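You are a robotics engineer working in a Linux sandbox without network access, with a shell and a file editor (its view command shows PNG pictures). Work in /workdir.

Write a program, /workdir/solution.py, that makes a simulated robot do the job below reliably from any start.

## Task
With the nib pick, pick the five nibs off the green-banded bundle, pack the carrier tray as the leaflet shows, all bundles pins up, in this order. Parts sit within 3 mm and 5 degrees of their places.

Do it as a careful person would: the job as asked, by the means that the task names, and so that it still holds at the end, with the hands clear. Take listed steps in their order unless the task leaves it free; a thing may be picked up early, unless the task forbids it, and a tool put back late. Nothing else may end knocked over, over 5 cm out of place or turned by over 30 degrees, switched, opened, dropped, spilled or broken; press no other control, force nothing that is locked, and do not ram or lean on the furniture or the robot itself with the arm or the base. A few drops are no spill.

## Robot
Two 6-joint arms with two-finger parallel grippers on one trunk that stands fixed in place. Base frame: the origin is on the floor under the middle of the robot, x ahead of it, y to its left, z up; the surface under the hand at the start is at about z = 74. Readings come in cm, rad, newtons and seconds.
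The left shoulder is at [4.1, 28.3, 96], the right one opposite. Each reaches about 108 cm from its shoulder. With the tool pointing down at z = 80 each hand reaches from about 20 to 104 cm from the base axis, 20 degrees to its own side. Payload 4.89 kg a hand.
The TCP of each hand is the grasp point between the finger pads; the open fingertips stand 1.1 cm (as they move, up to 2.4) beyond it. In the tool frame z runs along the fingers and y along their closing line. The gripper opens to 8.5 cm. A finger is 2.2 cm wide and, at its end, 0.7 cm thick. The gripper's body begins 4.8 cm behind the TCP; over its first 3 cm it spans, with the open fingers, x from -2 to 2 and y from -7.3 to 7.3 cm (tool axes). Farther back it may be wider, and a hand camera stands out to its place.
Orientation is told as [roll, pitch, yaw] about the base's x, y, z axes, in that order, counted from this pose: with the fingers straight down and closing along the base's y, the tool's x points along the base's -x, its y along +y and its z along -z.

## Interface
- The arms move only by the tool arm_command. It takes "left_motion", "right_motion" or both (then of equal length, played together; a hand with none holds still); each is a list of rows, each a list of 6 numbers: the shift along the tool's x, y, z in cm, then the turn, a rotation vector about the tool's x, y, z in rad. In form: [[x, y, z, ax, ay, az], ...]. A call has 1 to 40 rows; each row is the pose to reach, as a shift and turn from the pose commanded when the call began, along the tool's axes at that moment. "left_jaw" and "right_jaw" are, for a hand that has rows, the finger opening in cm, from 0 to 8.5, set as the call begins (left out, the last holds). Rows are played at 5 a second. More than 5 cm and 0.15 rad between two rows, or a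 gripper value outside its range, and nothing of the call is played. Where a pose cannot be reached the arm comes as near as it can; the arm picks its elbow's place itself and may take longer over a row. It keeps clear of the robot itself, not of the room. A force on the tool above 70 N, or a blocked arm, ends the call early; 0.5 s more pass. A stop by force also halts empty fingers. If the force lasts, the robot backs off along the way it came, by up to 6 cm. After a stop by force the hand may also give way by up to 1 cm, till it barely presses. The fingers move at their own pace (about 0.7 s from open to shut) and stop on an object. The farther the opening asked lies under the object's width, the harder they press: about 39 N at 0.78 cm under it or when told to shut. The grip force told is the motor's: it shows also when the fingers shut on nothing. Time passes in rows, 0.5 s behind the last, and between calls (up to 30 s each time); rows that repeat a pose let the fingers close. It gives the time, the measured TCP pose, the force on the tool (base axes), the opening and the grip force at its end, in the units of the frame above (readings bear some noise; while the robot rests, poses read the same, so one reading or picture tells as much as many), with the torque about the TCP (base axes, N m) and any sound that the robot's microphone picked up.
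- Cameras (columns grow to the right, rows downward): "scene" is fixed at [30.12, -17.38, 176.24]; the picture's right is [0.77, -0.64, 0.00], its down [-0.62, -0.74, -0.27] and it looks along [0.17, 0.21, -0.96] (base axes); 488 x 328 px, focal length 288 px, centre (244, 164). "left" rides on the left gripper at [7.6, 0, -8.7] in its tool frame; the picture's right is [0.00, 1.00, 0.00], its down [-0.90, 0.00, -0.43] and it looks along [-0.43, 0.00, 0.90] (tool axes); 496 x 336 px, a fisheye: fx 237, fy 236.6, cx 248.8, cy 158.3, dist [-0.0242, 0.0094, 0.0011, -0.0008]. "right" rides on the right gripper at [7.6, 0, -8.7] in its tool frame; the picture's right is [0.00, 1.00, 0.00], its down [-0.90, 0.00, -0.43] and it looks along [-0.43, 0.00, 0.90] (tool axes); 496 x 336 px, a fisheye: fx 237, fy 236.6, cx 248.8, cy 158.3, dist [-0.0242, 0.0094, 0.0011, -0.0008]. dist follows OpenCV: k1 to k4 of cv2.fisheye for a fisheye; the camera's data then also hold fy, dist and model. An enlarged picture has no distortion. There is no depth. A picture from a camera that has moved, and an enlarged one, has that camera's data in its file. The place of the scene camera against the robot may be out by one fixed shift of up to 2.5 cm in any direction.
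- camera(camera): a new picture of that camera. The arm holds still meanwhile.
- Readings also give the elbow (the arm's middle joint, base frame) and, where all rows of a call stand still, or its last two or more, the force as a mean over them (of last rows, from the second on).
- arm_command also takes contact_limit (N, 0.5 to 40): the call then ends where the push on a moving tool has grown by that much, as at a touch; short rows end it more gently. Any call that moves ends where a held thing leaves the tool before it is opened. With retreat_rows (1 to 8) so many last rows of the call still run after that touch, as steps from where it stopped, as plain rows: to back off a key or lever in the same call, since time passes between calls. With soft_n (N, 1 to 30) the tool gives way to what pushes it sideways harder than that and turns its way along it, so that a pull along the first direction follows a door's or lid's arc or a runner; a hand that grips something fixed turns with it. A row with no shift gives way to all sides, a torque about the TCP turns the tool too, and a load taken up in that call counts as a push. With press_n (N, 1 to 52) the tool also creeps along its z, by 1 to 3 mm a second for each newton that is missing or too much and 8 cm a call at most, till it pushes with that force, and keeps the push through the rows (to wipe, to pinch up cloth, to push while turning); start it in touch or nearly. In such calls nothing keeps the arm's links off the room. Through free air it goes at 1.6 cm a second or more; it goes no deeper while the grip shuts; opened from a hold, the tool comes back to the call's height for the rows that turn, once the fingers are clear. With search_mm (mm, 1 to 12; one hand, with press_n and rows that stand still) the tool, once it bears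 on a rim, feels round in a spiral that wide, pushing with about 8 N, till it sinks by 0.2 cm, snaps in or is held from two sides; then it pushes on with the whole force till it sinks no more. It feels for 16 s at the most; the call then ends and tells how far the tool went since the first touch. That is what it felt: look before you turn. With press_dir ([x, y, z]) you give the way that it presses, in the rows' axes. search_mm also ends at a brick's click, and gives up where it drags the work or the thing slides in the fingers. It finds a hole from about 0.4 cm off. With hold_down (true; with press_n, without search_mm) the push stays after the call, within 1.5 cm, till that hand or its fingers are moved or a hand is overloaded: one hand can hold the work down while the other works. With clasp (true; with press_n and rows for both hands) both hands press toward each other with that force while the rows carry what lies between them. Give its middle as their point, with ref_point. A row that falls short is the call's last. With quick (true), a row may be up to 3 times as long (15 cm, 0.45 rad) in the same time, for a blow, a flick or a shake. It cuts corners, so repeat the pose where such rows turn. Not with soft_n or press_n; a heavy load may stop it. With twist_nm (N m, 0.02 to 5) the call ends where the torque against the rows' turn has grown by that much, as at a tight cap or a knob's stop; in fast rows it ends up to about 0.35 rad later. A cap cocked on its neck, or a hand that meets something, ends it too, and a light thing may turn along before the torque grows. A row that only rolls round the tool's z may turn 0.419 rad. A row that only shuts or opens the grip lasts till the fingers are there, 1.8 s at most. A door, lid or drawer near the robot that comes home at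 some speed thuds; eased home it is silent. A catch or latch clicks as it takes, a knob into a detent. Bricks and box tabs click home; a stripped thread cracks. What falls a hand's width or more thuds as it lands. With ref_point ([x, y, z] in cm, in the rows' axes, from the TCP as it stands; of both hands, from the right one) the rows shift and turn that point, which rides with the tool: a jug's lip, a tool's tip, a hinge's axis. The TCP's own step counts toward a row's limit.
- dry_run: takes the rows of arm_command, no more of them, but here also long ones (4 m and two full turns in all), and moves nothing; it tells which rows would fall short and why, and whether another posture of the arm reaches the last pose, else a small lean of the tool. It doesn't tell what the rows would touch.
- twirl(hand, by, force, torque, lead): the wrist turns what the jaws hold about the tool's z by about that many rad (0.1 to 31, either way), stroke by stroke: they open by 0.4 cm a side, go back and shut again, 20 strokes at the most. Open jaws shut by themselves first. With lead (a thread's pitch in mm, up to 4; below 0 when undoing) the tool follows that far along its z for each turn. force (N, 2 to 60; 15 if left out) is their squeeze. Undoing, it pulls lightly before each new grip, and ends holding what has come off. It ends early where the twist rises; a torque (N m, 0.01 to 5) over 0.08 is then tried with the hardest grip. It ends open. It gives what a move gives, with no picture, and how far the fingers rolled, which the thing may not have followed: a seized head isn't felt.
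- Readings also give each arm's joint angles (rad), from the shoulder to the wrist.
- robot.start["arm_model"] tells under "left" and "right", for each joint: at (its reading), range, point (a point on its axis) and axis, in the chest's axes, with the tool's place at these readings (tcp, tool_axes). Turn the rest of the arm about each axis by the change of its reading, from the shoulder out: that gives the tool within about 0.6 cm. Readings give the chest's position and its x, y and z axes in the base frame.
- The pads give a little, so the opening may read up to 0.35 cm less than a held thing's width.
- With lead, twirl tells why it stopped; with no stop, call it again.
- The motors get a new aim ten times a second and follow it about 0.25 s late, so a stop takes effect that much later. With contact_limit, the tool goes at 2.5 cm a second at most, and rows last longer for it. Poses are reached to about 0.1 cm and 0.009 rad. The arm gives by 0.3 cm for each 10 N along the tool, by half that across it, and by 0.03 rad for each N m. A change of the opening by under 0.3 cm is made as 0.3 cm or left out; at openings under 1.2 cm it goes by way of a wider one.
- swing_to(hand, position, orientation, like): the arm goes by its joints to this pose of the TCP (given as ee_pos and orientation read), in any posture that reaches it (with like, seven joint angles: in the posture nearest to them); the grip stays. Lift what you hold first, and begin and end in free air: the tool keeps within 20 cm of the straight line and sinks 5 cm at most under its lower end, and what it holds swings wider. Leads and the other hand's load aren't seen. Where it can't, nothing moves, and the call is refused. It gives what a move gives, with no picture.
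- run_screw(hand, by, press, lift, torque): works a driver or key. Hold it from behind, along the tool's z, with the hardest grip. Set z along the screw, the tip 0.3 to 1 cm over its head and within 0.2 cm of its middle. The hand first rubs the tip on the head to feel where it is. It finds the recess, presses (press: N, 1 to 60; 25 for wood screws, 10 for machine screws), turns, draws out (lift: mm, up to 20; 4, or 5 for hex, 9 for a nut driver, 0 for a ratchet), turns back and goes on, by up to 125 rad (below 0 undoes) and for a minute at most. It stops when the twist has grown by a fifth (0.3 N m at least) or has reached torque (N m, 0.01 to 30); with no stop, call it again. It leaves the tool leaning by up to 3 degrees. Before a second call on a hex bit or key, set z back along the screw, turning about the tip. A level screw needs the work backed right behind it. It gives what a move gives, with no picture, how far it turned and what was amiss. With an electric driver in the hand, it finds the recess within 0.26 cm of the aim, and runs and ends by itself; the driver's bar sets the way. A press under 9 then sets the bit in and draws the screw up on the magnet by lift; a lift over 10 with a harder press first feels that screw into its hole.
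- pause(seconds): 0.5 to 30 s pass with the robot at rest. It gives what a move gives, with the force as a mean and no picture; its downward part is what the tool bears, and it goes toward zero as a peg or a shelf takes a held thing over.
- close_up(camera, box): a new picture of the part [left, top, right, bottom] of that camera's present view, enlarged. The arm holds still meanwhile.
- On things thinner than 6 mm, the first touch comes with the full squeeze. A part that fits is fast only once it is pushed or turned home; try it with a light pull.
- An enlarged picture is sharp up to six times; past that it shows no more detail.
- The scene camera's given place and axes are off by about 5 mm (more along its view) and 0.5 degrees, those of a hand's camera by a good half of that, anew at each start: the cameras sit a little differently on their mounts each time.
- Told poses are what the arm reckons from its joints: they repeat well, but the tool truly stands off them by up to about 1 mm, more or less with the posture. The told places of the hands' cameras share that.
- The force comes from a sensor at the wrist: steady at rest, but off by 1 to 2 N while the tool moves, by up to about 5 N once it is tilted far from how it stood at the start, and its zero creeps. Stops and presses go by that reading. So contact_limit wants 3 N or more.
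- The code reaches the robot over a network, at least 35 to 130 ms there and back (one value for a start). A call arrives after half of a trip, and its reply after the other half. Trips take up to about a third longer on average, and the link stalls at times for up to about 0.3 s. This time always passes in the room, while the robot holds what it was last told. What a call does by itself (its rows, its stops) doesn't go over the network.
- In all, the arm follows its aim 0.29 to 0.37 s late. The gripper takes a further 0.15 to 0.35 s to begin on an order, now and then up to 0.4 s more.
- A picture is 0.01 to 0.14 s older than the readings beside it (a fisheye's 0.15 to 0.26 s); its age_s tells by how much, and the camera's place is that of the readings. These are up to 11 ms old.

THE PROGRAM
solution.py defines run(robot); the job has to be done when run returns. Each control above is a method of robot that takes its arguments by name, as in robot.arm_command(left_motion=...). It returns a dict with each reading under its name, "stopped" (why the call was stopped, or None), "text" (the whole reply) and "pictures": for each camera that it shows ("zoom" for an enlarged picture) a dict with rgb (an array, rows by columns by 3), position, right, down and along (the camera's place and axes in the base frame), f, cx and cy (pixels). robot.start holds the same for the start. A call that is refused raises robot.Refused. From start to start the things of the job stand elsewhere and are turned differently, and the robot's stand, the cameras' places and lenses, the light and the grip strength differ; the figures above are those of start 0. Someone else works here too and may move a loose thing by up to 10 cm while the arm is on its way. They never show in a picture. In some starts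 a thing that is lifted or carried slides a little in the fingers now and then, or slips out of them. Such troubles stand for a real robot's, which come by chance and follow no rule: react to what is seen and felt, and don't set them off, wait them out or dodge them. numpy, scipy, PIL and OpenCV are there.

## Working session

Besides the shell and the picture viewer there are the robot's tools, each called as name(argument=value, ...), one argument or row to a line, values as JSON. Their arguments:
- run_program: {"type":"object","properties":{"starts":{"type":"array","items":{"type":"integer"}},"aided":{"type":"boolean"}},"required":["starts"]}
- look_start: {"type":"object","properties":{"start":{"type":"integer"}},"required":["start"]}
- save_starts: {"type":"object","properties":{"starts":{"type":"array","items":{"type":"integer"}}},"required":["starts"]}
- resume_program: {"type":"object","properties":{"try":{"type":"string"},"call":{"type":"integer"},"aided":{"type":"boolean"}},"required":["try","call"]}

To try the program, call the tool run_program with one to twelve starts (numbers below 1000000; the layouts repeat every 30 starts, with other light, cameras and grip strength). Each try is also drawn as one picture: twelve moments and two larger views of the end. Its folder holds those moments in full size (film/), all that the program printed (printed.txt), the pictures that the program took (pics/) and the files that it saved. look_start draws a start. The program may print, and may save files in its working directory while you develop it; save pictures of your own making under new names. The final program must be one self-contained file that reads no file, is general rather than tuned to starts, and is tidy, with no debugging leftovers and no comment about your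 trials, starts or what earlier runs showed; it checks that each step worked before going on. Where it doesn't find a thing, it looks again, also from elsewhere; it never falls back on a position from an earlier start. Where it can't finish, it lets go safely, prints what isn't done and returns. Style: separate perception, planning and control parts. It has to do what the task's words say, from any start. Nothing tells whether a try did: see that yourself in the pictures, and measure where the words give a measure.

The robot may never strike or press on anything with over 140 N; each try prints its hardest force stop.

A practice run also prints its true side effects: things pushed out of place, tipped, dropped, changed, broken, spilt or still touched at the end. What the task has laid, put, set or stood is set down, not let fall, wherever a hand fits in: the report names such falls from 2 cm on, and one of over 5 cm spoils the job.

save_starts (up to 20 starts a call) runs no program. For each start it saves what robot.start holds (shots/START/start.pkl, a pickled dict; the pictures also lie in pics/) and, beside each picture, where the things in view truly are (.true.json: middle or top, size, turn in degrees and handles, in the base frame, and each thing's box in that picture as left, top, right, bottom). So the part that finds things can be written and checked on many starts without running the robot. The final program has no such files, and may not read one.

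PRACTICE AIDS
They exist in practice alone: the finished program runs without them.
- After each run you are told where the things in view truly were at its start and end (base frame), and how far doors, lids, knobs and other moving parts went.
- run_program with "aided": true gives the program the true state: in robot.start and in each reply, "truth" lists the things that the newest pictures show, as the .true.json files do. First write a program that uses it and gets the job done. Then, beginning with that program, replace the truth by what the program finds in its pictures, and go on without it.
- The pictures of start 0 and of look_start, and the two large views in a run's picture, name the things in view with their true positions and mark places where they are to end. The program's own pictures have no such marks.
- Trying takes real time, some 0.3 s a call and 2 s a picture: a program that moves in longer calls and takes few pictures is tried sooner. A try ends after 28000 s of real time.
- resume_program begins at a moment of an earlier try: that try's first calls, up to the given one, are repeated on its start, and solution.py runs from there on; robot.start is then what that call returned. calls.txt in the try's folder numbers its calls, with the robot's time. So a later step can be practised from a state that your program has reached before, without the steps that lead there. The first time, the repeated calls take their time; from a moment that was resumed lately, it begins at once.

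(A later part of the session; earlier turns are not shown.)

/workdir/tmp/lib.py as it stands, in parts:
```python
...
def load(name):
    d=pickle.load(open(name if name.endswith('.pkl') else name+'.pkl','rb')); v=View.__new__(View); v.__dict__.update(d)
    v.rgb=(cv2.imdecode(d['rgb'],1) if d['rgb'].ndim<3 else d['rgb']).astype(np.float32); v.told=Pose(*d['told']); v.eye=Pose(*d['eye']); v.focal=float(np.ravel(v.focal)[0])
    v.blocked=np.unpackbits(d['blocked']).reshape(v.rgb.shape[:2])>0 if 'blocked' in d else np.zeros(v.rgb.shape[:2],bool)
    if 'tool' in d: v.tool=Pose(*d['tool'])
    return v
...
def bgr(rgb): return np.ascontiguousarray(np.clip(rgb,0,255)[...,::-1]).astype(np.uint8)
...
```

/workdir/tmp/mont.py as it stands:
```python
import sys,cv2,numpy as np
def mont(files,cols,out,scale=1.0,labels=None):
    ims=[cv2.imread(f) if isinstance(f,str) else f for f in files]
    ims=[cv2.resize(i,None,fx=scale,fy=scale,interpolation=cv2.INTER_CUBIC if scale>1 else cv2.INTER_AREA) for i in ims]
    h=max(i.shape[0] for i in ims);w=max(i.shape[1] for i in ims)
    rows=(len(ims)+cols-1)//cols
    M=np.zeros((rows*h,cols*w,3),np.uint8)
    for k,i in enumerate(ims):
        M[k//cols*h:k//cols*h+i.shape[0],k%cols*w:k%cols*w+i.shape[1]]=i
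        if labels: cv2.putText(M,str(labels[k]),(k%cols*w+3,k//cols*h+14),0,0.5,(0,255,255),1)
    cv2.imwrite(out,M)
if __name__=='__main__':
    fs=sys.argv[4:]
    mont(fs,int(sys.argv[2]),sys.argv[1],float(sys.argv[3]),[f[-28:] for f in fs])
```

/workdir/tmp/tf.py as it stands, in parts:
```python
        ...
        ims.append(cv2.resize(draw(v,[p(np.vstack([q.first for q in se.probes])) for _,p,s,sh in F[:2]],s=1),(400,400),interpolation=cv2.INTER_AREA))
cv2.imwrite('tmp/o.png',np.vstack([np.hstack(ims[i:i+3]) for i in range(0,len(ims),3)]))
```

```bash
cd /workdir && grep -v "^\[.*\] fallen" runs/024_start30/log.txt | cut -c1-240 | awk -F'[[ ]' '$2>=670' | head -40; echo; grep -v "^\[.*\] fallen" runs/024_start52/log.txt | cut -c1-240 | awk -F'[[ ]' '$2>=1000' | grep -E "Could|round|looked|take" | head -40
```

```text
[671 c290 v77]   seen bundle [50.74 33.17 77.69] change [-0.03 -0.   -0.  ] [  0.    0.  179.9] vs truth [ 0.04  0.07 -0.01] yaw 30.1/30.0 tilt 0.0/0
[678 c293 v77] gap 4.08
[685 c297 v77] Could not yet pack the eight other bundles: the bundle slipped out of the left hand.
[685 c297 v77]   at persist:2625 > pack_bundles:2753 > pack_bundle:2728 > seat:2473 > hover:2459 > travel:2042 > dropping_fly:2878
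[696 c305 v81] round bundle LEVEL [51.7 27.5 76.3] t90 (err 0.20 t90) STEREO [59.2 23.1 76.2] t94 (err 0.11 t90) [51.6 27.5 76.3] t86 (err 0.23 t90) [49.6 21.2 76.3] t93 (err 0.18 t90)
[696 c305 v81] looked for bundle [57.279 21.233 76.   ] 0.0 [([52.1, 27.3, 76.3], 0), ([50.5, 21.9, 76.3], 0), ([58.2, 23.6, 76.3], 0)]
[696 c305 v81] take bundle [50.481 21.855 76.3  ] [50.431 23.204 77.65 ] [ 0.018 -0.484 -0.875] 5.58
[711 c308 v82] refit bundle 0.0
[711 c308 v82] Could not yet pack the eight other bundles: the bundle is not where it was.
[711 c308 v82]   at persist:2625 > pack_bundles:2753 > pack_bundle:2727 > stand_up:2427 > take:2339 > approach:2329 > check:2279 > confirm:2273
[724 c316 v86] round bundle LEVEL [49.6 21.1 76.3] t90 (err 0.08 t90) STEREO [59.2 23.1 76.2] t91 (err 0.13 t90) [51.7 27.5 76.3] t88 (err 0.22 t90) [49.6 21.2 76.2] t91 (err 0.25 t90)
[724 c316 v86] looked for bundle [50.481 21.855 76.   ] 0.0 [([52.1, 27.3, 76.3], 0), ([49.7, 20.6, 76.3], 0), ([58.2, 23.6, 76.3], 0)]
[724 c316 v86] take bundle [49.676 20.638 76.3  ] [49.502 21.977 77.65 ] [ 0.077 -0.597 -0.799] 4.8100000000000005
[739 c319 v87] refit bundle 0.94
[739 c319 v87]   seen bundle [49.58 21.11 76.3 ] change [-0.03  0.03  0.  ] [0. 0. 0.] vs truth [-0.02  0.11  0.  ] yaw 0.0/81.0 tilt 90.0/90
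[743 c321 v87]    reply left stopped in row 12 (left hand): CONTACT [-0.012 -0.06  -0.422] [0.3 0.  0.2] 4.83 []
[745 c322 v87] gap 4.08
[760 c327 v87]    reply left stopped in row 12 (left hand): CONTACT [-0.713  0.03  -0.526] [-0.7 -1.1 -1. ] 4.08 []
[760 c327 v87] set down bundle [51.19 20.68 74.3 ] 0.07
[765 c330 v87] take bundle [51.215 20.71  77.25 ] [51.215 20.71  80.83 ] [ 0.  0. -1.] 5.58
[770 c332 v88]   seen bundle [51.24 20.71 77.69] change [ 0.03 -0.   -0.  ] [  -0.   -0. -180.] vs truth [ 0.04  0.01 -0.01] yaw -0.1/0.0 tilt 0.0/0
[777 c335 v88] gap 4.08
[783 c338 v89] refit_held bundle 0.95
[783 c338 v89]   seen bundle [67.63  2.46 86.03] change [-0.07  0.03  0.13] [ 0.1  1.1 -0. ] vs truth [0.03 0.06 0.23] yaw -0.1/0.0 tilt 1.1/0
[783 c339 v90] refit tray 0.99
[783 c339 v90]   seen tray [70.88 -1.36 74.  ] change [-0.01  0.01  0.  ] [ 0.  0. -0.] vs truth [-0.02  0.04 -2.2 ] yaw 40.5/40.0 tilt 0.0/0
[791 c341 v90]    reply left stopped in row 28 (left hand): CONTACT [ 0.019  0.007 -1.111] [-0.1  0.4  0.6] 4.08 []
[791 c341 v90] inserted 0.2
[791 c341 v90] lowered bundle 0.2
[798 c346 v91] refit tray 0.99
[798 c346 v91]   seen tray [70.91 -1.36 74.  ] change [ 0.03 -0.    0.  ] [ 0.  0. -0.] vs truth [ 0.01  0.04 -2.2 ] yaw 40.5/40.0 tilt 0.0/0
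[798 c347 v92]   seen bundle [67.63  2.44 77.79] change [-0.04  0.    0.  ] [ 0.   0.  -1.2] vs truth [ 0.13  0.04 -0.01] yaw -1.4/-2.0 tilt 0.0/0
[798 c347 v92] misfit bundle 0.04
[798 c347 v92] take bundle [52.13  27.332 76.3  ] [50.853 27.77  77.1  ] [ 0.669 -0.229 -0.707] 5.58
[807 c350 v92]    reply left fell short [ 1.935 -0.023 -1.766] [-0.5 -0.6 -0.8] 5.64 left hand out of reach, approached as far as the arm can: row 2 (row 2: the arm would meet the robot's body; short by 0.7 cm and 0.0 rad) | left joints all
[807 c350 v92] Could not yet pack the eight other bundles: the left hand was stopped on its way: fell short.
[807 c350 v92]   at persist:2625 > pack_bundles:2753 > pack_bundle:2727 > stand_up:2427 > take:2339 > approach:2327 > travel:2042 > dropping_fly:2866 > fly:2031
[807 c350 v92] take bundle [52.13  27.332 76.3  ] [50.853 27.77  77.1  ] [ 0.669 -0.229 -0.707] 5.58
[810 c352 v92]    reply left fell short [ 2.304 -0.052 -2.104] [-0.6 -0.4 -1.3] 5.64 left hand out of reach, approached as far as the arm can: row 1 (row 1: the arm would meet the robot's body; short by 0.4 cm and 0.0 rad) | left joints all
[810 c352 v92] Could not yet pack the eight other bundles: the left hand was stopped on its way: fell short.

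[1028 c458 v117] take bundle [61.38   9.087 76.   ] [60.705 10.256 76.8  ] [ 0.354 -0.612 -0.707] 5.58
[1061 c472 v118] take bundle [61.366  9.178 76.95 ] [61.366  9.178 80.53 ] [ 0.  0. -1.] 5.58
[1092 c489 v123] take bundle [65.635 -8.774 76.   ] [65.624 -8.725 77.232] [ 0.  0. -1.] 4.8100000000000005
[1130 c502 v124] take bundle [61.341  9.181 76.   ] [60.666 10.35  76.8  ] [ 0.354 -0.612 -0.707] 5.58
[1171 c519 v125] take bundle [61.477  9.32  76.95 ] [61.477  9.32  80.53 ] [ 0.  0. -1.] 5.58
[1202 c536 v130] Could not yet pack the eight other bundles: the right hand has no way to grasp the bundle.
[1202 c536 v130]   at persist:2625 > pack_bundles:2753 > pack_bundle:2727 > stand_up:2426 > bring_near:2366 > take:2339 > approach:2324
[1227 c545 v134] round bundle LEVEL [ 75.9 -11.1  76. ] t90 (err 0.12 t90) STEREO [ 75.9 -10.9  75.9] t91 (err 0.28 t90) [ 75.9 -10.9  75.9] t93 (err 0.29 t90) [77.2 -2.4 77.2] t178 (err 0.64 t0)
[1227 c545 v134] looked for bundle [ 76.114 -11.506  76.   ] 0.0 [([82.3, -1.8, 77.4], 0), ([72.2, -3.3, 77.3], 0), ([77.3, -2.5, 77.3], 0), ([76.1, -11.5, 76.0], 0), ([81.5, 3.2, 77.3], 0)]
[1227 c545 v134] Could not yet pack the eight other bundles: the right hand has no way to grasp the bundle.
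[1227 c545 v134]   at persist:2625 > pack_bundles:2753 > pack_bundle:2727 > stand_up:2426 > bring_near:2366 > take:2339 > approach:2324
[1250 c553 v138] round bundle LEVEL [ 75.9 -11.   76. ] t90 (err 0.14 t90) STEREO [ 75.9 -10.9  75.9] t92 (err 0.31 t90)
[1250 c553 v138] looked for bundle [ 76.096 -11.533  76.   ] 0.0 [([82.3, -1.8, 77.4], 0), ([72.2, -3.3, 77.3], 0), ([77.3, -2.5, 77.3], 0), ([76.1, -11.5, 76.0], 0), ([81.5, 3.2, 77.3], 0)]
[1250 c553 v138] Could not yet pack the eight other bundles: the right hand has no way to grasp the bundle.
[1250 c553 v138]   at persist:2625 > pack_bundles:2753 > pack_bundle:2727 > stand_up:2426 > bring_near:2366 > take:2339 > approach:2324
[1275 c561 v142] round bundle LEVEL [ 76.  -11.1  76. ] t90 (err 0.11 t90) STEREO [ 75.9 -10.9  75.8] t92 (err 0.34 t90) [ 75.9 -10.9  75.8] t92 (err 0.33 t90)
[1275 c561 v142] looked for bundle [ 76.086 -11.453  76.   ] 0.0 [([82.3, -1.8, 77.4], 0), ([72.2, -3.3, 77.3], 0), ([77.3, -2.5, 77.3], 0), ([76.1, -11.5, 76.0], 0), ([81.5, 3.2, 77.3], 0)]
[1275 c561 v142] Could not yet pack the eight other bundles: the right hand has no way to grasp the bundle.
[1275 c561 v142]   at persist:2625 > pack_bundles:2753 > pack_bundle:2727 > stand_up:2426 > bring_near:2366 > take:2339 > approach:2324
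[1299 c569 v146] round bundle LEVEL [ 76. -11.  76.] t90 (err 0.12 t90) STEREO [ 75.9 -11.   75.9] t93 (err 0.28 t90)
[1299 c569 v146] looked for bundle [ 76.12  -11.473  76.   ] 0.0 [([82.3, -1.8, 77.4], 0), ([72.2, -3.3, 77.3], 0), ([77.3, -2.5, 77.3], 0), ([76.1, -11.5, 76.0], 0), ([81.5, 3.2, 77.3], 0)]
[1299 c569 v146] Could not yet pack the eight other bundles: the right hand has no way to grasp the bundle.
[1299 c569 v146]   at persist:2625 > pack_bundles:2753 > pack_bundle:2727 > stand_up:2426 > bring_near:2366 > take:2339 > approach:2324
[1322 c577 v150] round bundle LEVEL [ 75.9 -11.1  76. ] t90 (err 0.12 t90) STEREO [ 75.9 -10.9  75.9] t92 (err 0.30 t90) [ 75.9 -10.9  75.9] t93 (err 0.28 t90)
[1322 c577 v150] looked for bundle [ 76.125 -11.457  76.   ] 0.0 [([82.3, -1.8, 77.4], 0), ([72.2, -3.3, 77.3], 0), ([77.3, -2.5, 77.3], 0), ([76.1, -11.5, 76.0], 0), ([81.5, 3.2, 77.3], 0)]
[1322 c577 v150] Could not yet pack the eight other bundles: the right hand has no way to grasp the bundle.
[1322 c577 v150]   at persist:2625 > pack_bundles:2753 > pack_bundle:2727 > stand_up:2426 > bring_near:2366 > take:2339 > approach:2324
[1345 c585 v154] round bundle LEVEL [ 76.  -11.1  76. ] t90 (err 0.12 t90) STEREO [ 75.9 -10.9  75.8] t91 (err 0.34 t90) [77.2 -2.4 77.2] t178 (err 0.64 t0)
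[1345 c585 v154] looked for bundle [ 76.096 -11.48   76.   ] 0.0 [([82.3, -1.8, 77.4], 0), ([72.2, -3.3, 77.3], 0), ([77.3, -2.5, 77.3], 0), ([76.1, -11.5, 76.0], 0), ([81.5, 3.2, 77.3], 0)]
[1345 c585 v154] Could not yet pack the eight other bundles: the right hand has no way to grasp the bundle.
[1345 c585 v154]   at persist:2625 > pack_bundles:2753 > pack_bundle:2727 > stand_up:2426 > bring_near:2366 > take:2339 > approach:2324
[1368 c593 v158] round bundle LEVEL [ 76.  -11.1  76. ] t90 (err 0.11 t90) STEREO [ 76.  -11.   75.8] t94 (err 0.31 t90) [ 76.  -10.9  75.8] t93 (err 0.31 t90) [77.2 -2.4 77.1] t178 (err 0.69 t0)
[1368 c593 v158] looked for bundle [ 76.115 -11.466  76.   ] 0.0 [([82.3, -1.8, 77.4], 0), ([72.2, -3.3, 77.3], 0), ([77.3, -2.5, 77.3], 0), ([76.1, -11.5, 76.0], 0), ([81.5, 3.2, 77.3], 0)]
[1368 c593 v158] Could not yet pack the eight other bundles: the right hand has no way to grasp the bundle.
[1368 c593 v158]   at persist:2625 > pack_bundles:2753 > pack_bundle:2727 > stand_up:2426 > bring_near:2366 > take:2339 > approach:2324
[1390 c601 v162] round bundle LEVEL [ 76. -11.  76.] t90 (err 0.13 t90) STEREO [ 75.9 -10.9  75.8] t91 (err 0.34 t90) [ 75.9 -10.9  75.9] t91 (err 0.33 t90) [77.2 -2.4 77.2] t178 (err 0.58 t0)
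[1390 c601 v162] looked for bundle [ 76.127 -11.481  76.   ] 0.0 [([82.3, -1.8, 77.4], 0), ([72.2, -3.3, 77.3], 0), ([77.3, -2.5, 77.3], 0), ([76.1, -11.4, 76.0], 0), ([81.5, 3.2, 77.3], 0)]
[1390 c601 v162] Could not yet pack the eight other bundles: the right hand has no way to grasp the bundle.
[1390 c601 v162]   at persist:2625 > pack_bundles:2753 > pack_bundle:2727 > stand_up:2426 > bring_near:2366 > take:2339 > approach:2324
[1413 c609 v166] round bundle LEVEL [ 76.  -11.1  76. ] t90 (err 0.11 t90) STEREO [ 75.9 -10.9  75.8] t92 (err 0.33 t90) [ 75.9 -10.9  75.8] t92 (err 0.33 t90)
```

```bash
cd /workdir && cat src/b_kin.py; grep "807 c350" runs/024_start30/log.txt | head -1 | cut -c1-600; grep -v "^\[.*\] fallen" runs/024_start34/log.txt | cut -c1-220 | awk -F'[[ ]' '$2>=195 && $2<700' | grep -vE "  at |refit" | head -75
```

```text
# -------------------------------------------------------------- kinematics

class ArmModel:
    """Forward and inverse kinematics of one arm, from the model that the robot tells."""

    USED = [0, 1, 3, 4, 5, 6]

    def __init__(self, model, chest):
        pick = lambda key: np.array(model[key], float)[self.USED]
        self.home, self.limits = pick("at"), pick("range")
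        self.points, self.axes = pick("point") + chest, pick("axis")
        self.tool = Pose(np.array(model["tcp"]) + chest,
                         Rotation.from_matrix(np.array(model["tool_axes"]).T).as_matrix())

    def chain(self, q):
        """The tool's pose, and the points and axes of the joints."""
        R, t = np.eye(3), np.zeros(3)
        points, axes = [], []
        for point, axis, step in zip(self.points, self.axes, turn(self.axes * (q - self.home)[:, None])):
            points.append(R @ point + t)
            axes.append(R @ axis)
            t = t + R @ (point - step @ point)
            R = R @ step
        return Pose(t, R) @ self.tool, np.array(points), np.array(axes)

    def solve(self, goal, seed, rounds=25):
        """Joint angles near `seed` that reach `goal`, or None."""
        q = np.array(seed, float)
        for _ in range(rounds):
            tool, points, axes = self.chain(q)
            miss = np.r_[(goal.p - tool.p) / 30, turn_vector(goal.R @ tool.R.T)]
            if np.abs(miss).max() < 1e-3:
                return q
            J = np.vstack([np.cross(axes, tool.p - points).T / 30, axes.T])
            step = np.linalg.solve(J.T @ J + 1e-4 * np.eye(6), J.T @ miss)
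            q += step / max(1.0, np.abs(step).max() / 0.5)
            q[2] = max(q[2], 0.05)
        return None

    def margin(self, q):
        """How far, in rad, a posture stays from joint limits, a straight elbow and a flat wrist."""
        return min((q - self.limits[:, 0]).min(), (self.limits[:, 1] - q).min(),
                   q[2] - 0.22, q[4] - 0.25, np.pi - 0.25 - q[4])

    def posture(self, goal):
        """The working posture (elbow up, wrist unflipped) for a tool pose, or None."""
        wrist = goal.p - 24.2 * goal.R[:, 2] - self.points[0]
        reach = np.hypot(wrist[0], wrist[1])
        if reach > 96:
            return None
        seed = np.array([0.0, 0.4, 1.5, 1.9, np.pi / 2, 0.0])
        plain = self.chain(seed)[0]
        seed[0] = wrap(bearing(wrist) - bearing(plain.p - self.points[0])) * self.axes[0, 2]
        plain, _, axes = self.chain(seed)
        roll = Rotation.from_matrix(plain.R.T @ goal.R).as_quat()
        seed[5] = wrap(2 * np.arctan2(roll[2], roll[3])) * np.sign(axes[5] @ plain.R[:, 2])
        q = self.solve(goal, seed)
        if q is not None:
            q[5] = wrap(q[5])
        return q

    def ease(self, goal):
        """The posture's margin for a tool pose; negative where it is out of reach."""
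        q = self.posture(goal)
        return -1.0 if q is None else self.margin(q)

    def within(self, goal):
        """The pose, drawn toward the shoulder by as much as it takes to reach it (4 cm at most)."""
        inward = -heading(bearing(goal.p - self.points[0]))
        for pull in np.arange(0, 4.1, 0.5):
            if self.ease(goal.shifted(inward * pull)) > 0.02:
                return goal.shifted(inward * pull)
        return goal

    def stretch(self):
        """How far from the shoulder's axis the tool can work pointing straight down."""
        ahead = lambda r: Pose([self.points[0, 0] + r, self.points[0, 1], TABLE + 15], tool_axes(0))
        return max(r for r in np.arange(70, 110, 0.5) if self.ease(ahead(r)) > 0.12)

    def slack(self, points):
        """By how much points lie within that reach."""
        return self.stretch - np.linalg.norm((np.asarray(points) - self.points[0])[..., :2], axis=-1)
[807 c350 v92]    reply left fell short [ 1.935 -0.023 -1.766] [-0.5 -0.6 -0.8] 5.64 left hand out of reach, approached as far as the arm can: row 2 (row 2: the arm would meet the robot's body; short by 0.7 cm and 0.0 rad) | left joints allow a turn about the tool's z of: [5.585, 0.0]
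[200 c93 v40] looked for green bundle [51.85  10.127 76.   ] 0.0 [([52.4, 13.8, 76.0], 0)]
[206 c96 v41] looked for divider [ 52.35 -57.95  76.  ] 0.0 []
[215 c98 v42] looked for divider [ 60.35 -57.95  76.  ] 0.0 []
[225 c100 v43] looked for divider [ 46.85 -57.95  76.  ] 0.0 []
[233 c102 v44] looked for divider [ 52.35 -57.95  76.  ] 0.0 []
[246 c105 v45] looked for divider [72.15 34.75 76.  ] 0.0 [([77.1, 34.1, 76.1], 0), ([73.7, 33.9, 76.1], 0), ([66.9, 34.0, 76.1], 0), ([70.3, 34.0, 76.1], 0)]
[246 c105 v45] STEP pick the nibs off the green bundle
[246 c105 v45] STEP fit the dividers
[246 c105 v45] take divider [66.911 34.011 76.1  ] [66.911 34.011 78.593] [ 0.  0. -1.] 1.85
[259 c107 v46]   seen divider [66.97 33.97 76.3 ] change [ 0.06 -0.04  0.2 ] [0. 0. 0.] vs truth [ 0.07 -0.03  0.  ] yaw 90.0/-90.0 tilt 0.0/0
[266 c110 v46] gap 0.27
[278 c115 v47]   seen divider [71.25  7.72 81.95] change [-0.03  0.06 -0.02] [-0.1 -0.   0.2] vs truth [0.05 0.12 1.45] yaw -116.5/63.0 tilt 0.1/1
[278 c116 v48]   seen tray [69.05  8.87 74.  ] change [ 0.06  0.05 -0.03] [ 0.   0.  -0.1] vs truth [ 0.05  0.07 -2.2 ] yaw 63.2/63.0 tilt 0.0/0
[284 c118 v48]    reply left stopped in row 21 (left hand): CONTACT [ 0.037  0.061 -2.36 ] [-1.1  0.4  1.8] 0.27 []
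[284 c118 v48] inserted 1.46
[288 c120 v48]    reply left stopped in row 10 (left hand): CONTACT [ 0.001  0.047 -2.33 ] [0.3 0.1 1. ] 0.27 []
[288 c120 v48] inserted 1.49
[293 c122 v48]    reply left stopped in row 10 (left hand): CONTACT [-0.026 -0.009 -2.27 ] [ 0.3 -0.3  1.8] 0.27 []
[293 c122 v48] inserted 1.46
[297 c124 v48]    reply left stopped in row 10 (left hand): CONTACT [-0.014 -0.019 -2.29 ] [-0.2 -0.3  1.1] 0.27 []
[297 c124 v48] inserted 1.45
[301 c126 v48]    reply left stopped in row 10 (left hand): CONTACT [ 0.028 -0.042 -2.33 ] [-0.4  0.7  0.9] 0.27 []
[301 c126 v48] inserted 1.48
[305 c128 v48]    reply left stopped in row 10 (left hand): CONTACT [ 0.01   0.099 -2.29 ] [-0.3 -0.1  0.5] 0.27 []
[305 c128 v48] inserted 1.47
[309 c130 v48]    reply left stopped in row 10 (left hand): CONTACT [ 0.035 -0.098 -2.31 ] [-0.1 -0.1  0.1] 0.27 []
[309 c130 v48] inserted 1.48
[314 c132 v48]    reply left stopped in row 10 (left hand): CONTACT [-0.023  0.092 -2.3  ] [0.1 0.  1.4] 0.27 []
[314 c132 v48] inserted 1.48
[318 c134 v48]    reply left stopped in row 10 (left hand): CONTACT [ 0.015 -0.064 -2.29 ] [0.1 0.3 0.1] 0.27 []
[318 c134 v48] lowered divider 1.47
[320 c135 v48] Could not yet fit the dividers: the divider does not go into its place.
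[328 c137 v48]    reply left stopped in row 14 (left hand): the held thing left the tool; the commanded pose is now the measured one [ 1.028  0.901 -0.03 ] [0.1 0.3 0. ] 0.0 []
[328 c137 v48] Could not yet fit the dividers: the divider slipped out of the left hand.
[346 c145 v52] round divider LEVEL STEREO
[346 c145 v52] looked for divider [75.659 16.428 76.   ] 0.0 [([77.1, 34.1, 76.1], 0), ([73.7, 33.9, 76.1], 0)]
[372 c153 v56] round divider LEVEL STEREO [77.4 15.7 77.4] t89 (err 0.09 t89)
[372 c153 v56] looked for divider [83.659 16.428 76.   ] 0.0 [([77.4, 15.7, 77.4], 1)]
[372 c153 v56] take divider [77.355 15.729 77.432] [77.717 16.414 79.013] [-0.206 -0.389 -0.898] 5.35
[396 c157 v56] gap 3.81
[410 c161 v56] Could not yet fit the dividers: the divider slipped out of the left hand.
[430 c169 v60] round divider LEVEL [77.1 22.6 74.1] t90 (err 0.05 t90) STEREO
[430 c169 v60] looked for divider [72.972 24.103 76.   ] 0.0 [([77.1, 34.1, 76.1], 0), ([73.7, 33.9, 76.1], 0), ([77.1, 22.6, 74.1], 0), ([70.3, 34.0, 76.1], 0)]
[430 c169 v60] take divider [77.083 22.6   74.15 ] [83.262 23.832 76.391] [ 0.  0. -1.] 5.35
[449 c172 v61]   seen divider [77.05 22.57 74.15] change [-0.04 -0.03  0.  ] [ 0. -0.  0.] vs truth [-0.05 -0.03  0.05] yaw -168.7/-169.0 tilt 90.0/90
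[455 c174 v61]    reply left stopped in row 21 (left hand): CONTACT [ 0.012 -0.038 -0.359] [-0.3  0.4  0.4] 5.32 []
[459 c176 v61] gap 3.81
[461 c178 v61]    reply left stopped in row 4 (left hand): the held thing left the tool; the commanded pose is now the measured one [-0.031  0.004  0.02 ] [ 0.1 -0.2 -0.6] 0.0 []
[461 c178 v61] Could not yet fit the dividers: the divider slipped out of the left hand.
[479 c186 v65] round divider LEVEL [77.2 22.6 74.1] t90 (err 0.09 t90) STEREO [77.2 22.6 74.1] t89 (err 0.07 t90)
[479 c186 v65] looked for divider [77.101 22.562 76.   ] 0.0 [([77.1, 34.1, 76.1], 0), ([73.7, 33.9, 76.1], 0), ([77.2, 22.6, 74.1], 0), ([70.3, 34.0, 76.1], 0)]
[479 c186 v65] take divider [77.187 22.57  74.15 ] [83.359 23.831 76.391] [ 0.  0. -1.] 5.35
[498 c189 v66]   seen divider [77.16 22.52 74.15] change [-0.02 -0.05  0.  ] [ 0.  0. -0.] vs truth [-0.04  0.02  0.05] yaw -168.5/-169.0 tilt 90.0/90
[504 c191 v66]    reply left stopped in row 21 (left hand): CONTACT [-0.002 -0.002 -0.41 ] [0.4 0.2 0.7] 5.32 []
[508 c193 v66] gap 3.81
[526 c199 v66] gap 0.32
[547 c207 v66]    reply right stopped in row 16 (right hand): CONTACT [ 0.098  0.007 -0.791] [-0.7  0.5  1.3] 0.27 []
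[547 c207 v66] set down divider [54.282  7.186 75.9  ] -0.03
[552 c210 v66] take divider [54.335  7.275 75.9  ] [54.335  7.275 78.693] [ 0.  0. -1.] 1.85
[564 c214 v67]   seen divider [54.4   7.21 75.9 ] change [ 0.07 -0.06  0.  ] [0.  0.  0.2] vs truth [ 0.   -0.09  0.  ] yaw 60.2/60.0 tilt 0.0/0
[571 c217 v67] gap 0.27
[583 c222 v68]   seen divider [71.16  7.77 81.88] change [-0.11  0.    0.01] [-0.1 -0.   0.1] vs truth [-0.04  0.17  0.28] yaw -116.6/-117.0 tilt 0.3/0
[583 c223 v69]   seen tray [69.03  8.83 74.  ] change [-0.03 -0.04  0.  ] [0.  0.  0.1] vs truth [ 0.03  0.13 -2.2 ] yaw 63.3/63.0 tilt 0.0/0
[590 c225 v69]    reply left stopped in row 26 (left hand): CONTACT [-0.004  0.044 -1.13 ] [0.5 0.4 1.2] 0.27 []
[590 c225 v69] inserted 0.23
[590 c225 v69] lowered divider 0.23
[597 c230 v70]   seen tray [69.07  8.8  74.  ] change [ 0.04 -0.03  0.  ] [ 0.  0. -0.] vs truth [ 0.07  0.1  -2.2 ] yaw 63.2/63.0 tilt 0.0/0
[597 c231 v71]   seen divider [71.32  7.67 76.3 ] change [ 0.02 -0.01  0.  ] [0.  0.  0.2] vs truth [ 0.02  0.17 -0.  ] yaw -116.6/-117.0 tilt 0.0/0
[597 c231 v71] misfit divider 0.02
[597 c231 v71] take divider [70.303 33.957 76.1  ] [70.303 33.957 78.593] [ 0.  0. -1.] 1.85
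[605 c234 v72]   seen divider [70.39 33.95 76.3 ] change [ 0.08 -0.01  0.2 ] [ 0.   0.  -0.1] vs truth [ 0.09 -0.05  0.  ] yaw 90.0/-90.0 tilt 0.0/0
[612 c237 v72] gap 0.27
[615 c239 v72]    reply left stopped in row 6 (left hand): the held thing left the tool; the commanded pose is now the measured one [ 2.182 10.121 -0.014] [-0.1  0.6 -0.7] 0.0 []
[615 c239 v72] Could not yet fit the dividers: the divider slipped out of the left hand.
[635 c247 v76] round divider LEVEL STEREO
```

```bash
cd /workdir && cat src/g_divider.py src/i_refit.py src/d_fit.py; grep -v "^\[.*\] fallen" runs/024_start34/log.txt | cut -c1-220 | awk -F'[[ ]' '$2>=630' | grep -vE "  at |refit" | head -14
```

```text
# ------------------------------------------------------ perception: dividers

# A divider's frame is in its middle, with x along it and z toward the mouths of its slots.

def crest_scores(top, level, yaw):
    """Per cell, how much it looks like the middle of a divider's upper edge: thin, even, pale, and of that length."""
    strip = Strip(top, yaw)
    level = strip.take(level)
    one, other = (level - strip.aside(level, side * 0.4) for side in (-1, 1))
    proud = np.clip(np.maximum(one, other), 0, 0.3)
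    thin = np.minimum(np.minimum(np.abs(one), np.abs(other)), 0.1) * (proud > 0.04)
    sections = [strip.mean(level, x - 0.5, x + 0.5) for x in (-6.6, -5.2, -3.8, -1.2, 0, 1.2, 3.8, 5.2, 6.6)]
    ends = [sections[0] - strip.mean(level, -8.5, -7.9), sections[-1] - strip.mean(level, 7.9, 8.5),
            strip.mean(proud, -7.1, -6.1), strip.mean(proud, 6.1, 7.1)]
    uneven = np.mean(np.abs(np.diff(sections, axis=0)), axis=0)
    return strip.give(strip.mean(thin, -7.2, 7.2) + np.minimum(np.min(ends, axis=0), 0.25) / 2 - uneven)


def crest_of(divider):
    """The frame in the middle of a standing divider's upper edge, z up."""
    return divider @ Pose(R=np.eye(3) if upright(divider) else HALF_TURN) @ Pose(UP * DIVIDER_HEIGHT / 2)


def crest_sides(view, crest, reach):
    along = np.arange(-7.1, 7.2, 0.2)
    points = np.array([[x, side * DIVIDER_THICK / 2, 0] for side in (-1, 1) for x in along if abs(abs(x) - SLOT) > 0.5])
    normals = picture_normals(view, crest, points, np.sign(points) * [0, 1, 0])
    return Edges(view, crest, points, normals, greyness(view.rgb), reach, 3, share=1.0, either=True)


def crest_ends(view, crest, reach):
    """The edges at both ends: the top of the chamfer, or its foot where that shows."""
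    eye, points = crest.local(view.eye.p), []
    for side in (-1, 1):
        foot = abs(eye[1]) < 1.0 and DIVIDER_HALF - side * eye[0] < 0.35 * eye[2]
        points += [[side * (DIVIDER_HALF - 0.2 * (not foot)), y, -0.4 * foot] for y in np.linspace(-0.04, 0.04, 8)]
    points = np.array(points)
    normals = picture_normals(view, crest, points, np.sign(points) * [1, 0, 0])
    return Edges(view, crest, points, normals, greyness(view.rgb), reach, 6, share=0.45)


def fit_crest(view, crest, freedoms):
    """Fits a divider's upper edge, given by a frame in the middle of that edge."""
    scale = view.scale(crest.p)
    measure = lambda p, reach: [crest_sides(view, p, max(2.0, 0.13 * scale)), crest_ends(view, p, reach)]
    return fit_pose(crest, measure, freedoms, [max(2.0, r * scale) for r in (0.8, 0.5, 0.3, 0.2)], max(1.0, scale / 20))


def hanging_sides(view, crest, reach):
    """Both long sides of the outline of a divider seen edgewise, less the blur that widens a bright strip."""
    eye, half, sides = crest.local(view.eye.p), DIVIDER_THICK / 2, []
    for side in (-1, 1):
        points = np.array([[x, side * half, -DIVIDER_HEIGHT * (side * eye[1] > half)]
                           for x in np.arange(-7.1, 7.2, 0.2) if abs(abs(x) - SLOT) > 0.5])
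        sides.append(Edges(view, crest, points, picture_normals(view, crest, points, [0, side, 0]), greyness(view.rgb), reach, 6))
    blur = np.mean([np.median(edges.misses(crest)) if len(edges.points) else 0 for edges in sides])
    for edges in sides:
        edges.pixels += blur * edges.normals
    return sides


def hanging_end(view, crest, reach):
    """The end of that outline that is nearer to the camera."""
    eye = crest.local(view.eye.p)
    x, z = max(DIVIDER_CORNERS, key=lambda corner: (corner[0] - abs(eye[0])) / (eye[2] - corner[1]))
    points = np.array([[x * np.sign(eye[0]), y, z] for y in np.linspace(-0.04, 0.04, 8)])
    normals = picture_normals(view, crest, points, [np.sign(eye[0]), 0, 0])
    return Edges(view, crest, points, normals, greyness(view.rgb), reach, 6, share=1.0)


def fit_hanging_divider(view, divider):
    crest, scale = crest_of(divider), view.scale(divider.p)
    measure = lambda p, reach: hanging_sides(view, p, 0.2 * scale) + [hanging_end(view, p, reach)]
    fitted, share = fit_pose(crest, measure, free(x=0.3, y=0.05, yaw=0.004), np.array([1.3, 0.6, 0.3, 0.2]) * scale, scale / 20)
    return fitted @ crest.inverse() @ divider, share * (len(hanging_end(view, fitted, 0.1 * scale).points) > 3)


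def notch_depth(view, crest):
    """How clearly the upper edge is broken where the slots would open."""
    depths = []
    for slot in (-SLOT, SLOT):
        along = np.arange(-0.9, 0.91, 0.06)
        pixels = view.project(crest(np.outer(slot + along, [1, 0, 0])))
        if view.shows(pixels).all():
            level = np.log(view.sample(pixels, greyness(view.rgb)) + 10)
            outer = np.abs(along) > 0.58
            depths.append(np.abs(level - np.polyval(np.polyfit(along[outer], level[outer], 1), along))[~outer].max())
    return depths


def standing_dividers(view, centre, half, yaws=np.radians(np.arange(0, 180, 1.5))):
    """Dividers that stand on edge, on the table or in the rack."""
    top = TopMap([view], TABLE + RACK_FLOOR / 2 + DIVIDER_HEIGHT, centre, half + 9.0, 0.1)
    level = np.log(greyness(top.rgb) + 10)
    dividers = []
    for crest, _ in top.best_places([crest_scores(top, level, yaw) for yaw in yaws], yaws, 0.125, 0.6, 14):
        close = view.eye.p[2] < crest.p[2] + 22
        crest, share = fit_crest(view, crest, free(x=0.3, y=0.3, z=0.3 * close, yaw=0.03))
        depths = notch_depth(view, crest)
        twin = any(np.all(np.abs(other.local(crest.p)[:2]) < (12, 1.6)) for other in dividers)
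        colours = view.sample(view.project(crest(np.outer(np.arange(-7, 7.1, 0.5), [1, 0, 0]))))
        if share > 0.65 and depths and not twin and np.median(blueness(colours)) < 0.15 and abs(crest.p[2] - top.z) < 0.9:
            way_up = np.eye(3) if np.mean(depths) > 0.12 else HALF_TURN
            dividers.append(crest @ Pose(-UP * DIVIDER_HEIGHT / 2, way_up))
    return dividers


def fit_face(view, pose, doubt):
    """Fits the outline of a flat divider's upper face."""
    face = pose @ Pose(R=turn([np.sign(pose.R[2, 1]) * -np.pi / 2, 0, 0])) @ Pose(UP * DIVIDER_THICK / 2)
    measure = lambda p, reach: [Edges(view, p, *outline(view, p, [box(DIVIDER_HALF, DIVIDER_HEIGHT / 2, 0, 0)]),
                                      greyness(view.rgb), reach, 8, share=0.9)]
    fitted, share = fit_pose(face, measure, free(x=0.3, y=0.3, yaw=0.03), [max(5.0, doubt * view.scale(pose.p)), 3], 1.5)
    return fitted @ face.inverse() @ pose, share


def flat_dividers(view, centre, half):
    """Dividers that lie flat on the table."""
    top = TopMap([view], TABLE + DIVIDER_THICK, centre, half + 9.0, 0.1)
    level = np.log(greyness(top.rgb) + 10)
    yaws, scores = np.radians(np.arange(0, 360, 2.0)), []
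    for yaw in yaws:
        strip = Strip(top, yaw)
        turned = strip.take(level)
        patch = lambda x, length, y, width: strip.aside(strip.mean(turned, x - length / 2, x + length / 2, width), y)
        face = np.min([patch(x, 3.0, y, 1.2) for x in (-5.2, 0, 5.2) for y in (-1, 1)], axis=0)
        dark = [patch(x, 0.2, 1.0, 1.2) for x in (-SLOT, SLOT)] + [patch(x, 0.4, 0, 3.0) for x in (-8.0, 8.0)]
        bridges = np.minimum(*(patch(x, 0.2, -0.9, 1.2) for x in (-SLOT, SLOT)))
        sides = sum(patch(0, 12, y * 1.7, 0.2) - patch(0, 12, y * 2.1, 0.2) for y in (-1, 1))
        scores.append(strip.give(np.minimum(np.minimum(face, bridges) - np.max(dark, axis=0), sides / 2)))
    dividers = []
    for pose, _ in top.best_places(scores, yaws, 0.15, 3.0, 4):
        pose, share = fit_face(view, pose @ Pose(-UP * DIVIDER_THICK / 2, turn([-np.pi / 2, 0, 0])), 0.3)
        if share > 0.6:
            dividers.append(pose)
    return dividers


# ------------------------------------------ perception: finding and following

def detect(kind, view, centre, half, floor):
    """Poses of the things of a kind that a view shows within about `half` cm of a point."""
    if kind in BUNDLES:
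        return bundles(view, centre, half, floor, kind == "green bundle")
    if kind == "divider":
        return standing_dividers(view, centre, half) + flat_dividers(view, centre, half)
    if kind == "hood":
        return hoods(view, centre, half, floor)
    return (picks if kind == "pick" else trays)(view, centre, half)


def fit_divider(view, pose, freedoms):
    crest = crest_of(pose)
    fitted, share = fit_crest(view, crest, freedoms)
    return fitted @ crest.inverse() @ pose, share


def fit_standing(view, pose, floor):
    """Fits a divider on its edge; where it is about as high as it would stand, it is taken to stand."""
    pose, share = fit_divider(view, pose, free(x=0.3, y=0.3, z=0.3, yaw=0.03))
    crest, height = crest_of(pose).p, floor(pose.p) + DIVIDER_HEIGHT
    if abs(crest[2] - height) > 0.6:
        return pose, share
    return fit_divider(view, pose.shifted(view.at_height(view.project(crest), height) - crest), free(x=0.3, y=0.3, yaw=0.03))


def refit(kind, view, pose, floor, hidden=False, seated=False):
    """The pose of a resting thing as a close view shows it; None if it is not about where it was."""
    former = pose
    if kind in BUNDLES and upright(pose):
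        return next((found for found in standing_bundles(view, pose.p, 1.5, floor) if apart(found.p, pose.p) < 1.5), None)
    if kind in BUNDLES:
        pose, share = fit_body(view, pose)
        share *= band_count(view, pose, kind == "green bundle") > 2
    elif kind == "divider" and lying(pose):
        pose, share = fit_face(view, pose, 0.45)
        share *= share > 0.6
    elif kind == "divider":
        pose, share = fit_divider(view, pose, free(y=0.3, yaw=0.03)) if seated else fit_standing(view, pose, floor)
    elif kind == "pick":
        fits = [fit_pick(view, pose @ Pose([along, 0, 0]), free(x=0.4, y=0.4, yaw=0.05)) for along in (0, -1, 1, -2, 2)]
        pose, share = max(fits, key=lambda fit: fit[1])
        share *= share > 0.65
    elif kind == "hood":
        pose, share = fit_hood(view, pose, free(x=0.3, y=0.3, yaw=0.03))
    elif kind == "bin":
        pose, share = fit_blue(view, pose, BIN_PARTS, free(x=1, y=1, yaw=0.1), 1.5)
    else:
        pose, share = fit_blue(view, pose, TRAY_PARTS, free(x=0.5, y=0.5, z=0.05, yaw=0.05), 0.8, hidden)
        pose = Pose([*pose.p[:2], TABLE], pose.R)
    log("refit", kind, round(share, 2))
    return pose if share > 0.4 and abs(pose.p[2] - former.p[2]) < 0.7 else None


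def own_axes(tool, pose, twists):
    """Twists about the TCP, told in the axes of a thing in the fingers."""
    held = tool.inverse() @ pose
    return np.hstack([(twists[:, :3] + np.cross(twists[:, 3:], held.p)) @ held.R, twists[:, 3:] @ held.R])


def refit_held(kind, view, held):
    """The pose in the tool frame of a thing in the fingers; None if the view does not show it there."""
    tool, pose, least = view.tool, view.tool @ held, 0.4
    sliding = free(x=0.2, y=0.05, z=0.3, pitch=0.04)
    if kind == "divider":
        pose, share = fit_hanging_divider(view, pose)
    elif kind in BUNDLES:
        (pose, share), least = fit_hanging(view, pose, own_axes(tool, pose, sliding)), 0.77
    elif kind == "hood":
        pose, share = fit_hood(view, pose, free(x=0.2, y=0.2, z=0.2, yaw=0.03))
    else:
        # One picture tells little about the pick's distance, so its swing under a push is preferred to a free slide.
        (pose, share), slid = (fit_pick(view, pose, np.vstack([ways, free(yaw=0.004)]))
                               for ways in (free(x=0.1, y=0.05, pitch=0.04), own_axes(tool, pose, sliding)))
        if slid[1] > share + 0.05:
            pose, share = slid
        least = 0.72 if pose.R[:, 0] @ (tool @ held).R[:, 0] > 0.97 else 0.85
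    log("refit_held", kind, round(share, 2))
    return tool.inverse() @ pose if share > least else None


# ------------------------------------------------ perception: outline fitting

def hull_of(pixels):
    return cv2.convexHull(pixels.astype(np.float32), returnPoints=False)[:, 0]


def hull_normals(corners):
    along = np.roll(corners, -1, axis=0) - corners
    normals = np.column_stack([along[:, 1], -along[:, 0]]) / np.maximum(np.linalg.norm(along, axis=1), 1e-9)[:, None]
    return normals * np.sign(np.sum(normals * (corners - corners.mean(axis=0))))


def covered(view, pixels, solids, margin):
    """Which pixels lie within `margin` pixels of the picture of any of the convex solids."""
    hit = np.zeros(len(pixels), bool)
    for solid in solids:
        corners = view.project(solid)
        corners = corners[hull_of(corners)]
        normals = hull_normals(corners)
        hit |= (pixels @ normals.T - np.sum(corners * normals, axis=1)).max(axis=1) < margin
    return hit


def outline(view, pose, parts, spacing=5.0):
    """Points (in the thing's frame) on the outline of its convex parts, with outward normals in the picture."""
    points, normals = [], []
    for index, part in enumerate(parts):
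        pixels = view.project(pose(part))
        order = hull_of(pixels)
        lengths = np.linalg.norm(np.roll(pixels[order], -1, axis=0) - pixels[order], axis=1)
        ends = np.cumsum(lengths)
        places = np.arange(spacing / 2, min(ends[-1], 6000), spacing)
        side = np.searchsorted(ends, places)
        share = (1 - (ends[side] - places) / lengths[side])[:, None]
        found = part[order[side]] * (1 - share) + part[np.roll(order, -1)[side]] * share
        others = [pose(p) for i, p in enumerate(parts) if i != index]
        free = ~covered(view, view.project(pose(found)), others, 1.0)
        points.append(found[free])
        normals.append(hull_normals(pixels[order])[side][free])
    return np.vstack(points), np.vstack(normals)


def picture_normals(view, pose, points, outward):
    """Unit vectors in the picture along which the points move when they go `outward`."""
    normals = view.project(pose(points + 0.02 * np.asarray(outward))) - view.project(pose(points))
    return normals / (np.linalg.norm(normals, axis=1, keepdims=True) + 1e-9)


def profiles(view, image, pixels, normals, reach):
    """Values of `image` along each normal, in half-pixel steps, smoothed along the edge."""
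    steps = np.arange(-reach - 3, reach + 3.1, 0.5)
    tangents = normals[:, ::-1] * [1, -1]
    lines = pixels[:, None] + steps[None, :, None] * normals[:, None]
    return steps, np.mean([view.sample(lines + k * tangents[:, None], image) for k in (-2, -1, 0, 1, 2)], axis=0)


def pick_peaks(steps, response, reach, least, share):
    """Per row, the place of the last peak that is at least `least` and `share` of the highest."""
    before, here, after = response[:, :-2], response[:, 1:-1], response[:, 2:]
    peaks = (here > before) & (here >= after) & (here > least) & (np.abs(steps[1:-1]) <= reach)
    peaks &= here >= share * np.where(peaks, here, 0).max(axis=1, keepdims=True)
    index = peaks.shape[1] - 1 - np.argmax(peaks[:, ::-1], axis=1)
    a, b, c = (v[np.arange(len(index)), index] for v in (before, here, after))
    return steps[index + 1] + 0.25 * (a - c) / np.minimum(a - 2 * b + c, -1e-6), peaks.any(axis=1)


class Edges:
    """Where a picture shows the edges that belong to given points of a model."""

    def __init__(self, view, pose, points, normals, image, reach, least, hidden=False, share=0.35, ridge=0.0, either=False):
        pixels = view.project(pose(points))
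        usable = view.shows(pixels, hidden) & view.shows(pixels + normals * (2 + reach / 2), hidden)
        self.view, self.tried = view, int(usable.sum())
        self.points, self.normals, self.pixels = points[usable], normals[usable], pixels[usable]
        if self.tried:
            steps, values = profiles(view, image, self.pixels, self.normals, reach + 2 * ridge)
            if ridge:
                response = ndimage.gaussian_filter1d(values, 2 * ridge, axis=1, order=2, mode="nearest") * -(2 * ridge) ** 2
            else:
                response = ndimage.gaussian_filter1d(values, 2.0, axis=1, order=1, mode="nearest") * -5
            offsets, found = pick_peaks(steps, np.abs(response) if either else response, reach, least, share)
            self.pixels = (self.pixels + offsets[:, None] * self.normals)[found]
            self.points, self.normals = self.points[found], self.normals[found]

    def misses(self, pose, eye=None):
        return np.sum((self.view.project(pose(self.points), eye) - self.pixels) * self.normals, axis=1)


def fit_pose(pose, measure, freedoms, reaches, slack=1.0):
    """Moves a pose till its model lies on the edges that `measure(pose, reach)` finds.

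    `freedoms` are rows of shift and turn in the thing's own axes, each scaled to what is plausible.
    Gives the pose and the share of the model's points that found their edge.
    """
    freedoms = np.asarray(freedoms, float)
    for reach in reaches:
        edges = measure(pose, reach)
        if sum(len(e.points) for e in edges) < 12:
            return pose, 0.0
        misses = lambda x: np.concatenate([e.misses(pose.nudged(x @ freedoms)) for e in edges] + [0.3 * x])
        result = least_squares(misses, np.zeros(len(freedoms)), loss="cauchy", f_scale=slack * max(0.5, reach / 5))
        pose = pose.nudged(result.x @ freedoms)
    good = np.sum(np.abs(result.fun[:-len(freedoms)]) < 1.2 * slack)
    return pose, float(good / max(sum(e.tried for e in edges), 30))


def free(x=0.0, y=0.0, z=0.0, roll=0.0, pitch=0.0, yaw=0.0):
    scales = np.diag([x, y, z, roll, pitch, yaw])
    return scales[scales.any(axis=1)]
[635 c247 v76] round divider LEVEL STEREO
[635 c247 v76] looked for divider [69.985 31.44  76.   ] 0.0 [([77.1, 34.1, 76.1], 0), ([73.7, 33.9, 76.1], 0)]
[665 c255 v80] round divider LEVEL STEREO [68.1 34.2 75.9] t92 (err 0.04 t90) [68.1 34.2 75.9] t92 (err 0.04 t90)
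[665 c255 v80] looked for divider [77.985 31.44  76.   ] 0.0 [([77.1, 34.1, 76.1], 0), ([73.7, 33.9, 76.1], 0), ([68.1, 34.2, 75.9], 1)]
[665 c255 v80] take divider [68.102 34.234 75.911] [68.03  34.241 78.121] [ 0.032 -0.003 -0.999] 5.35
[692 c259 v80]    reply left stopped in row 2 (left hand): the force on the tool passed its limit at 70 N (the readings are from after the stop); the commanded pose is now the measured one [ 0.01  -0.04  -0.278] [-0.5 -0
[692 c259 v80] gap 0.0
[697 c262 v80] Could not yet fit the dividers: the fingers did not close on the divider.
[716 c270 v84] round divider LEVEL STEREO
[716 c270 v84] looked for divider [68.102 34.234 76.   ] 0.0 [([77.1, 34.1, 76.1], 0), ([73.7, 33.9, 76.1], 0)]
[748 c278 v88] round divider LEVEL STEREO [68.6 34.2 75.9] t91 (err 0.05 t90) [68.6 34.2 75.9] t91 (err 0.05 t90)
[748 c278 v88] looked for divider [76.102 34.234 76.   ] 0.0 [([77.1, 34.1, 76.1], 0), ([73.7, 33.9, 76.1], 0), ([68.6, 34.2, 75.9], 1)]
[748 c278 v88] take divider [68.636 34.198 75.862] [68.612 34.195 78.072] [ 0.011  0.001 -1.   ] 5.35
[776 c282 v88] gap 3.75
```

```bash
cd /workdir && cat > tmp/vv.py <<'EOF'
# vv.py RUN n n n ... : montage of views
from lib import *
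d='runs/'+sys.argv[1]; ims=[]
for a in sys.argv[2:]:
    if '_' in a: d='runs/'+a; continue
    v=load(f'{d}/v{int(a):03d}'); im=cv2.resize(bgr(v.rgb),(440,440),interpolation=cv2.INTER_AREA); cv2.putText(im,d[-2:]+':'+a,(4,16),0,.55,(0,255,255),2); ims.append(im)
while len(ims)%3: ims.append(np.zeros_like(ims[0]))
cv2.imwrite('tmp/o.png',np.vstack([np.hstack(ims[i:i+3]) for i in range(0,len(ims),3)]))
EOF
python3 tmp/vv.py 024_start34 47 73 75 024_start52 131 024_start51 32 34
```

```text
(no output)
```

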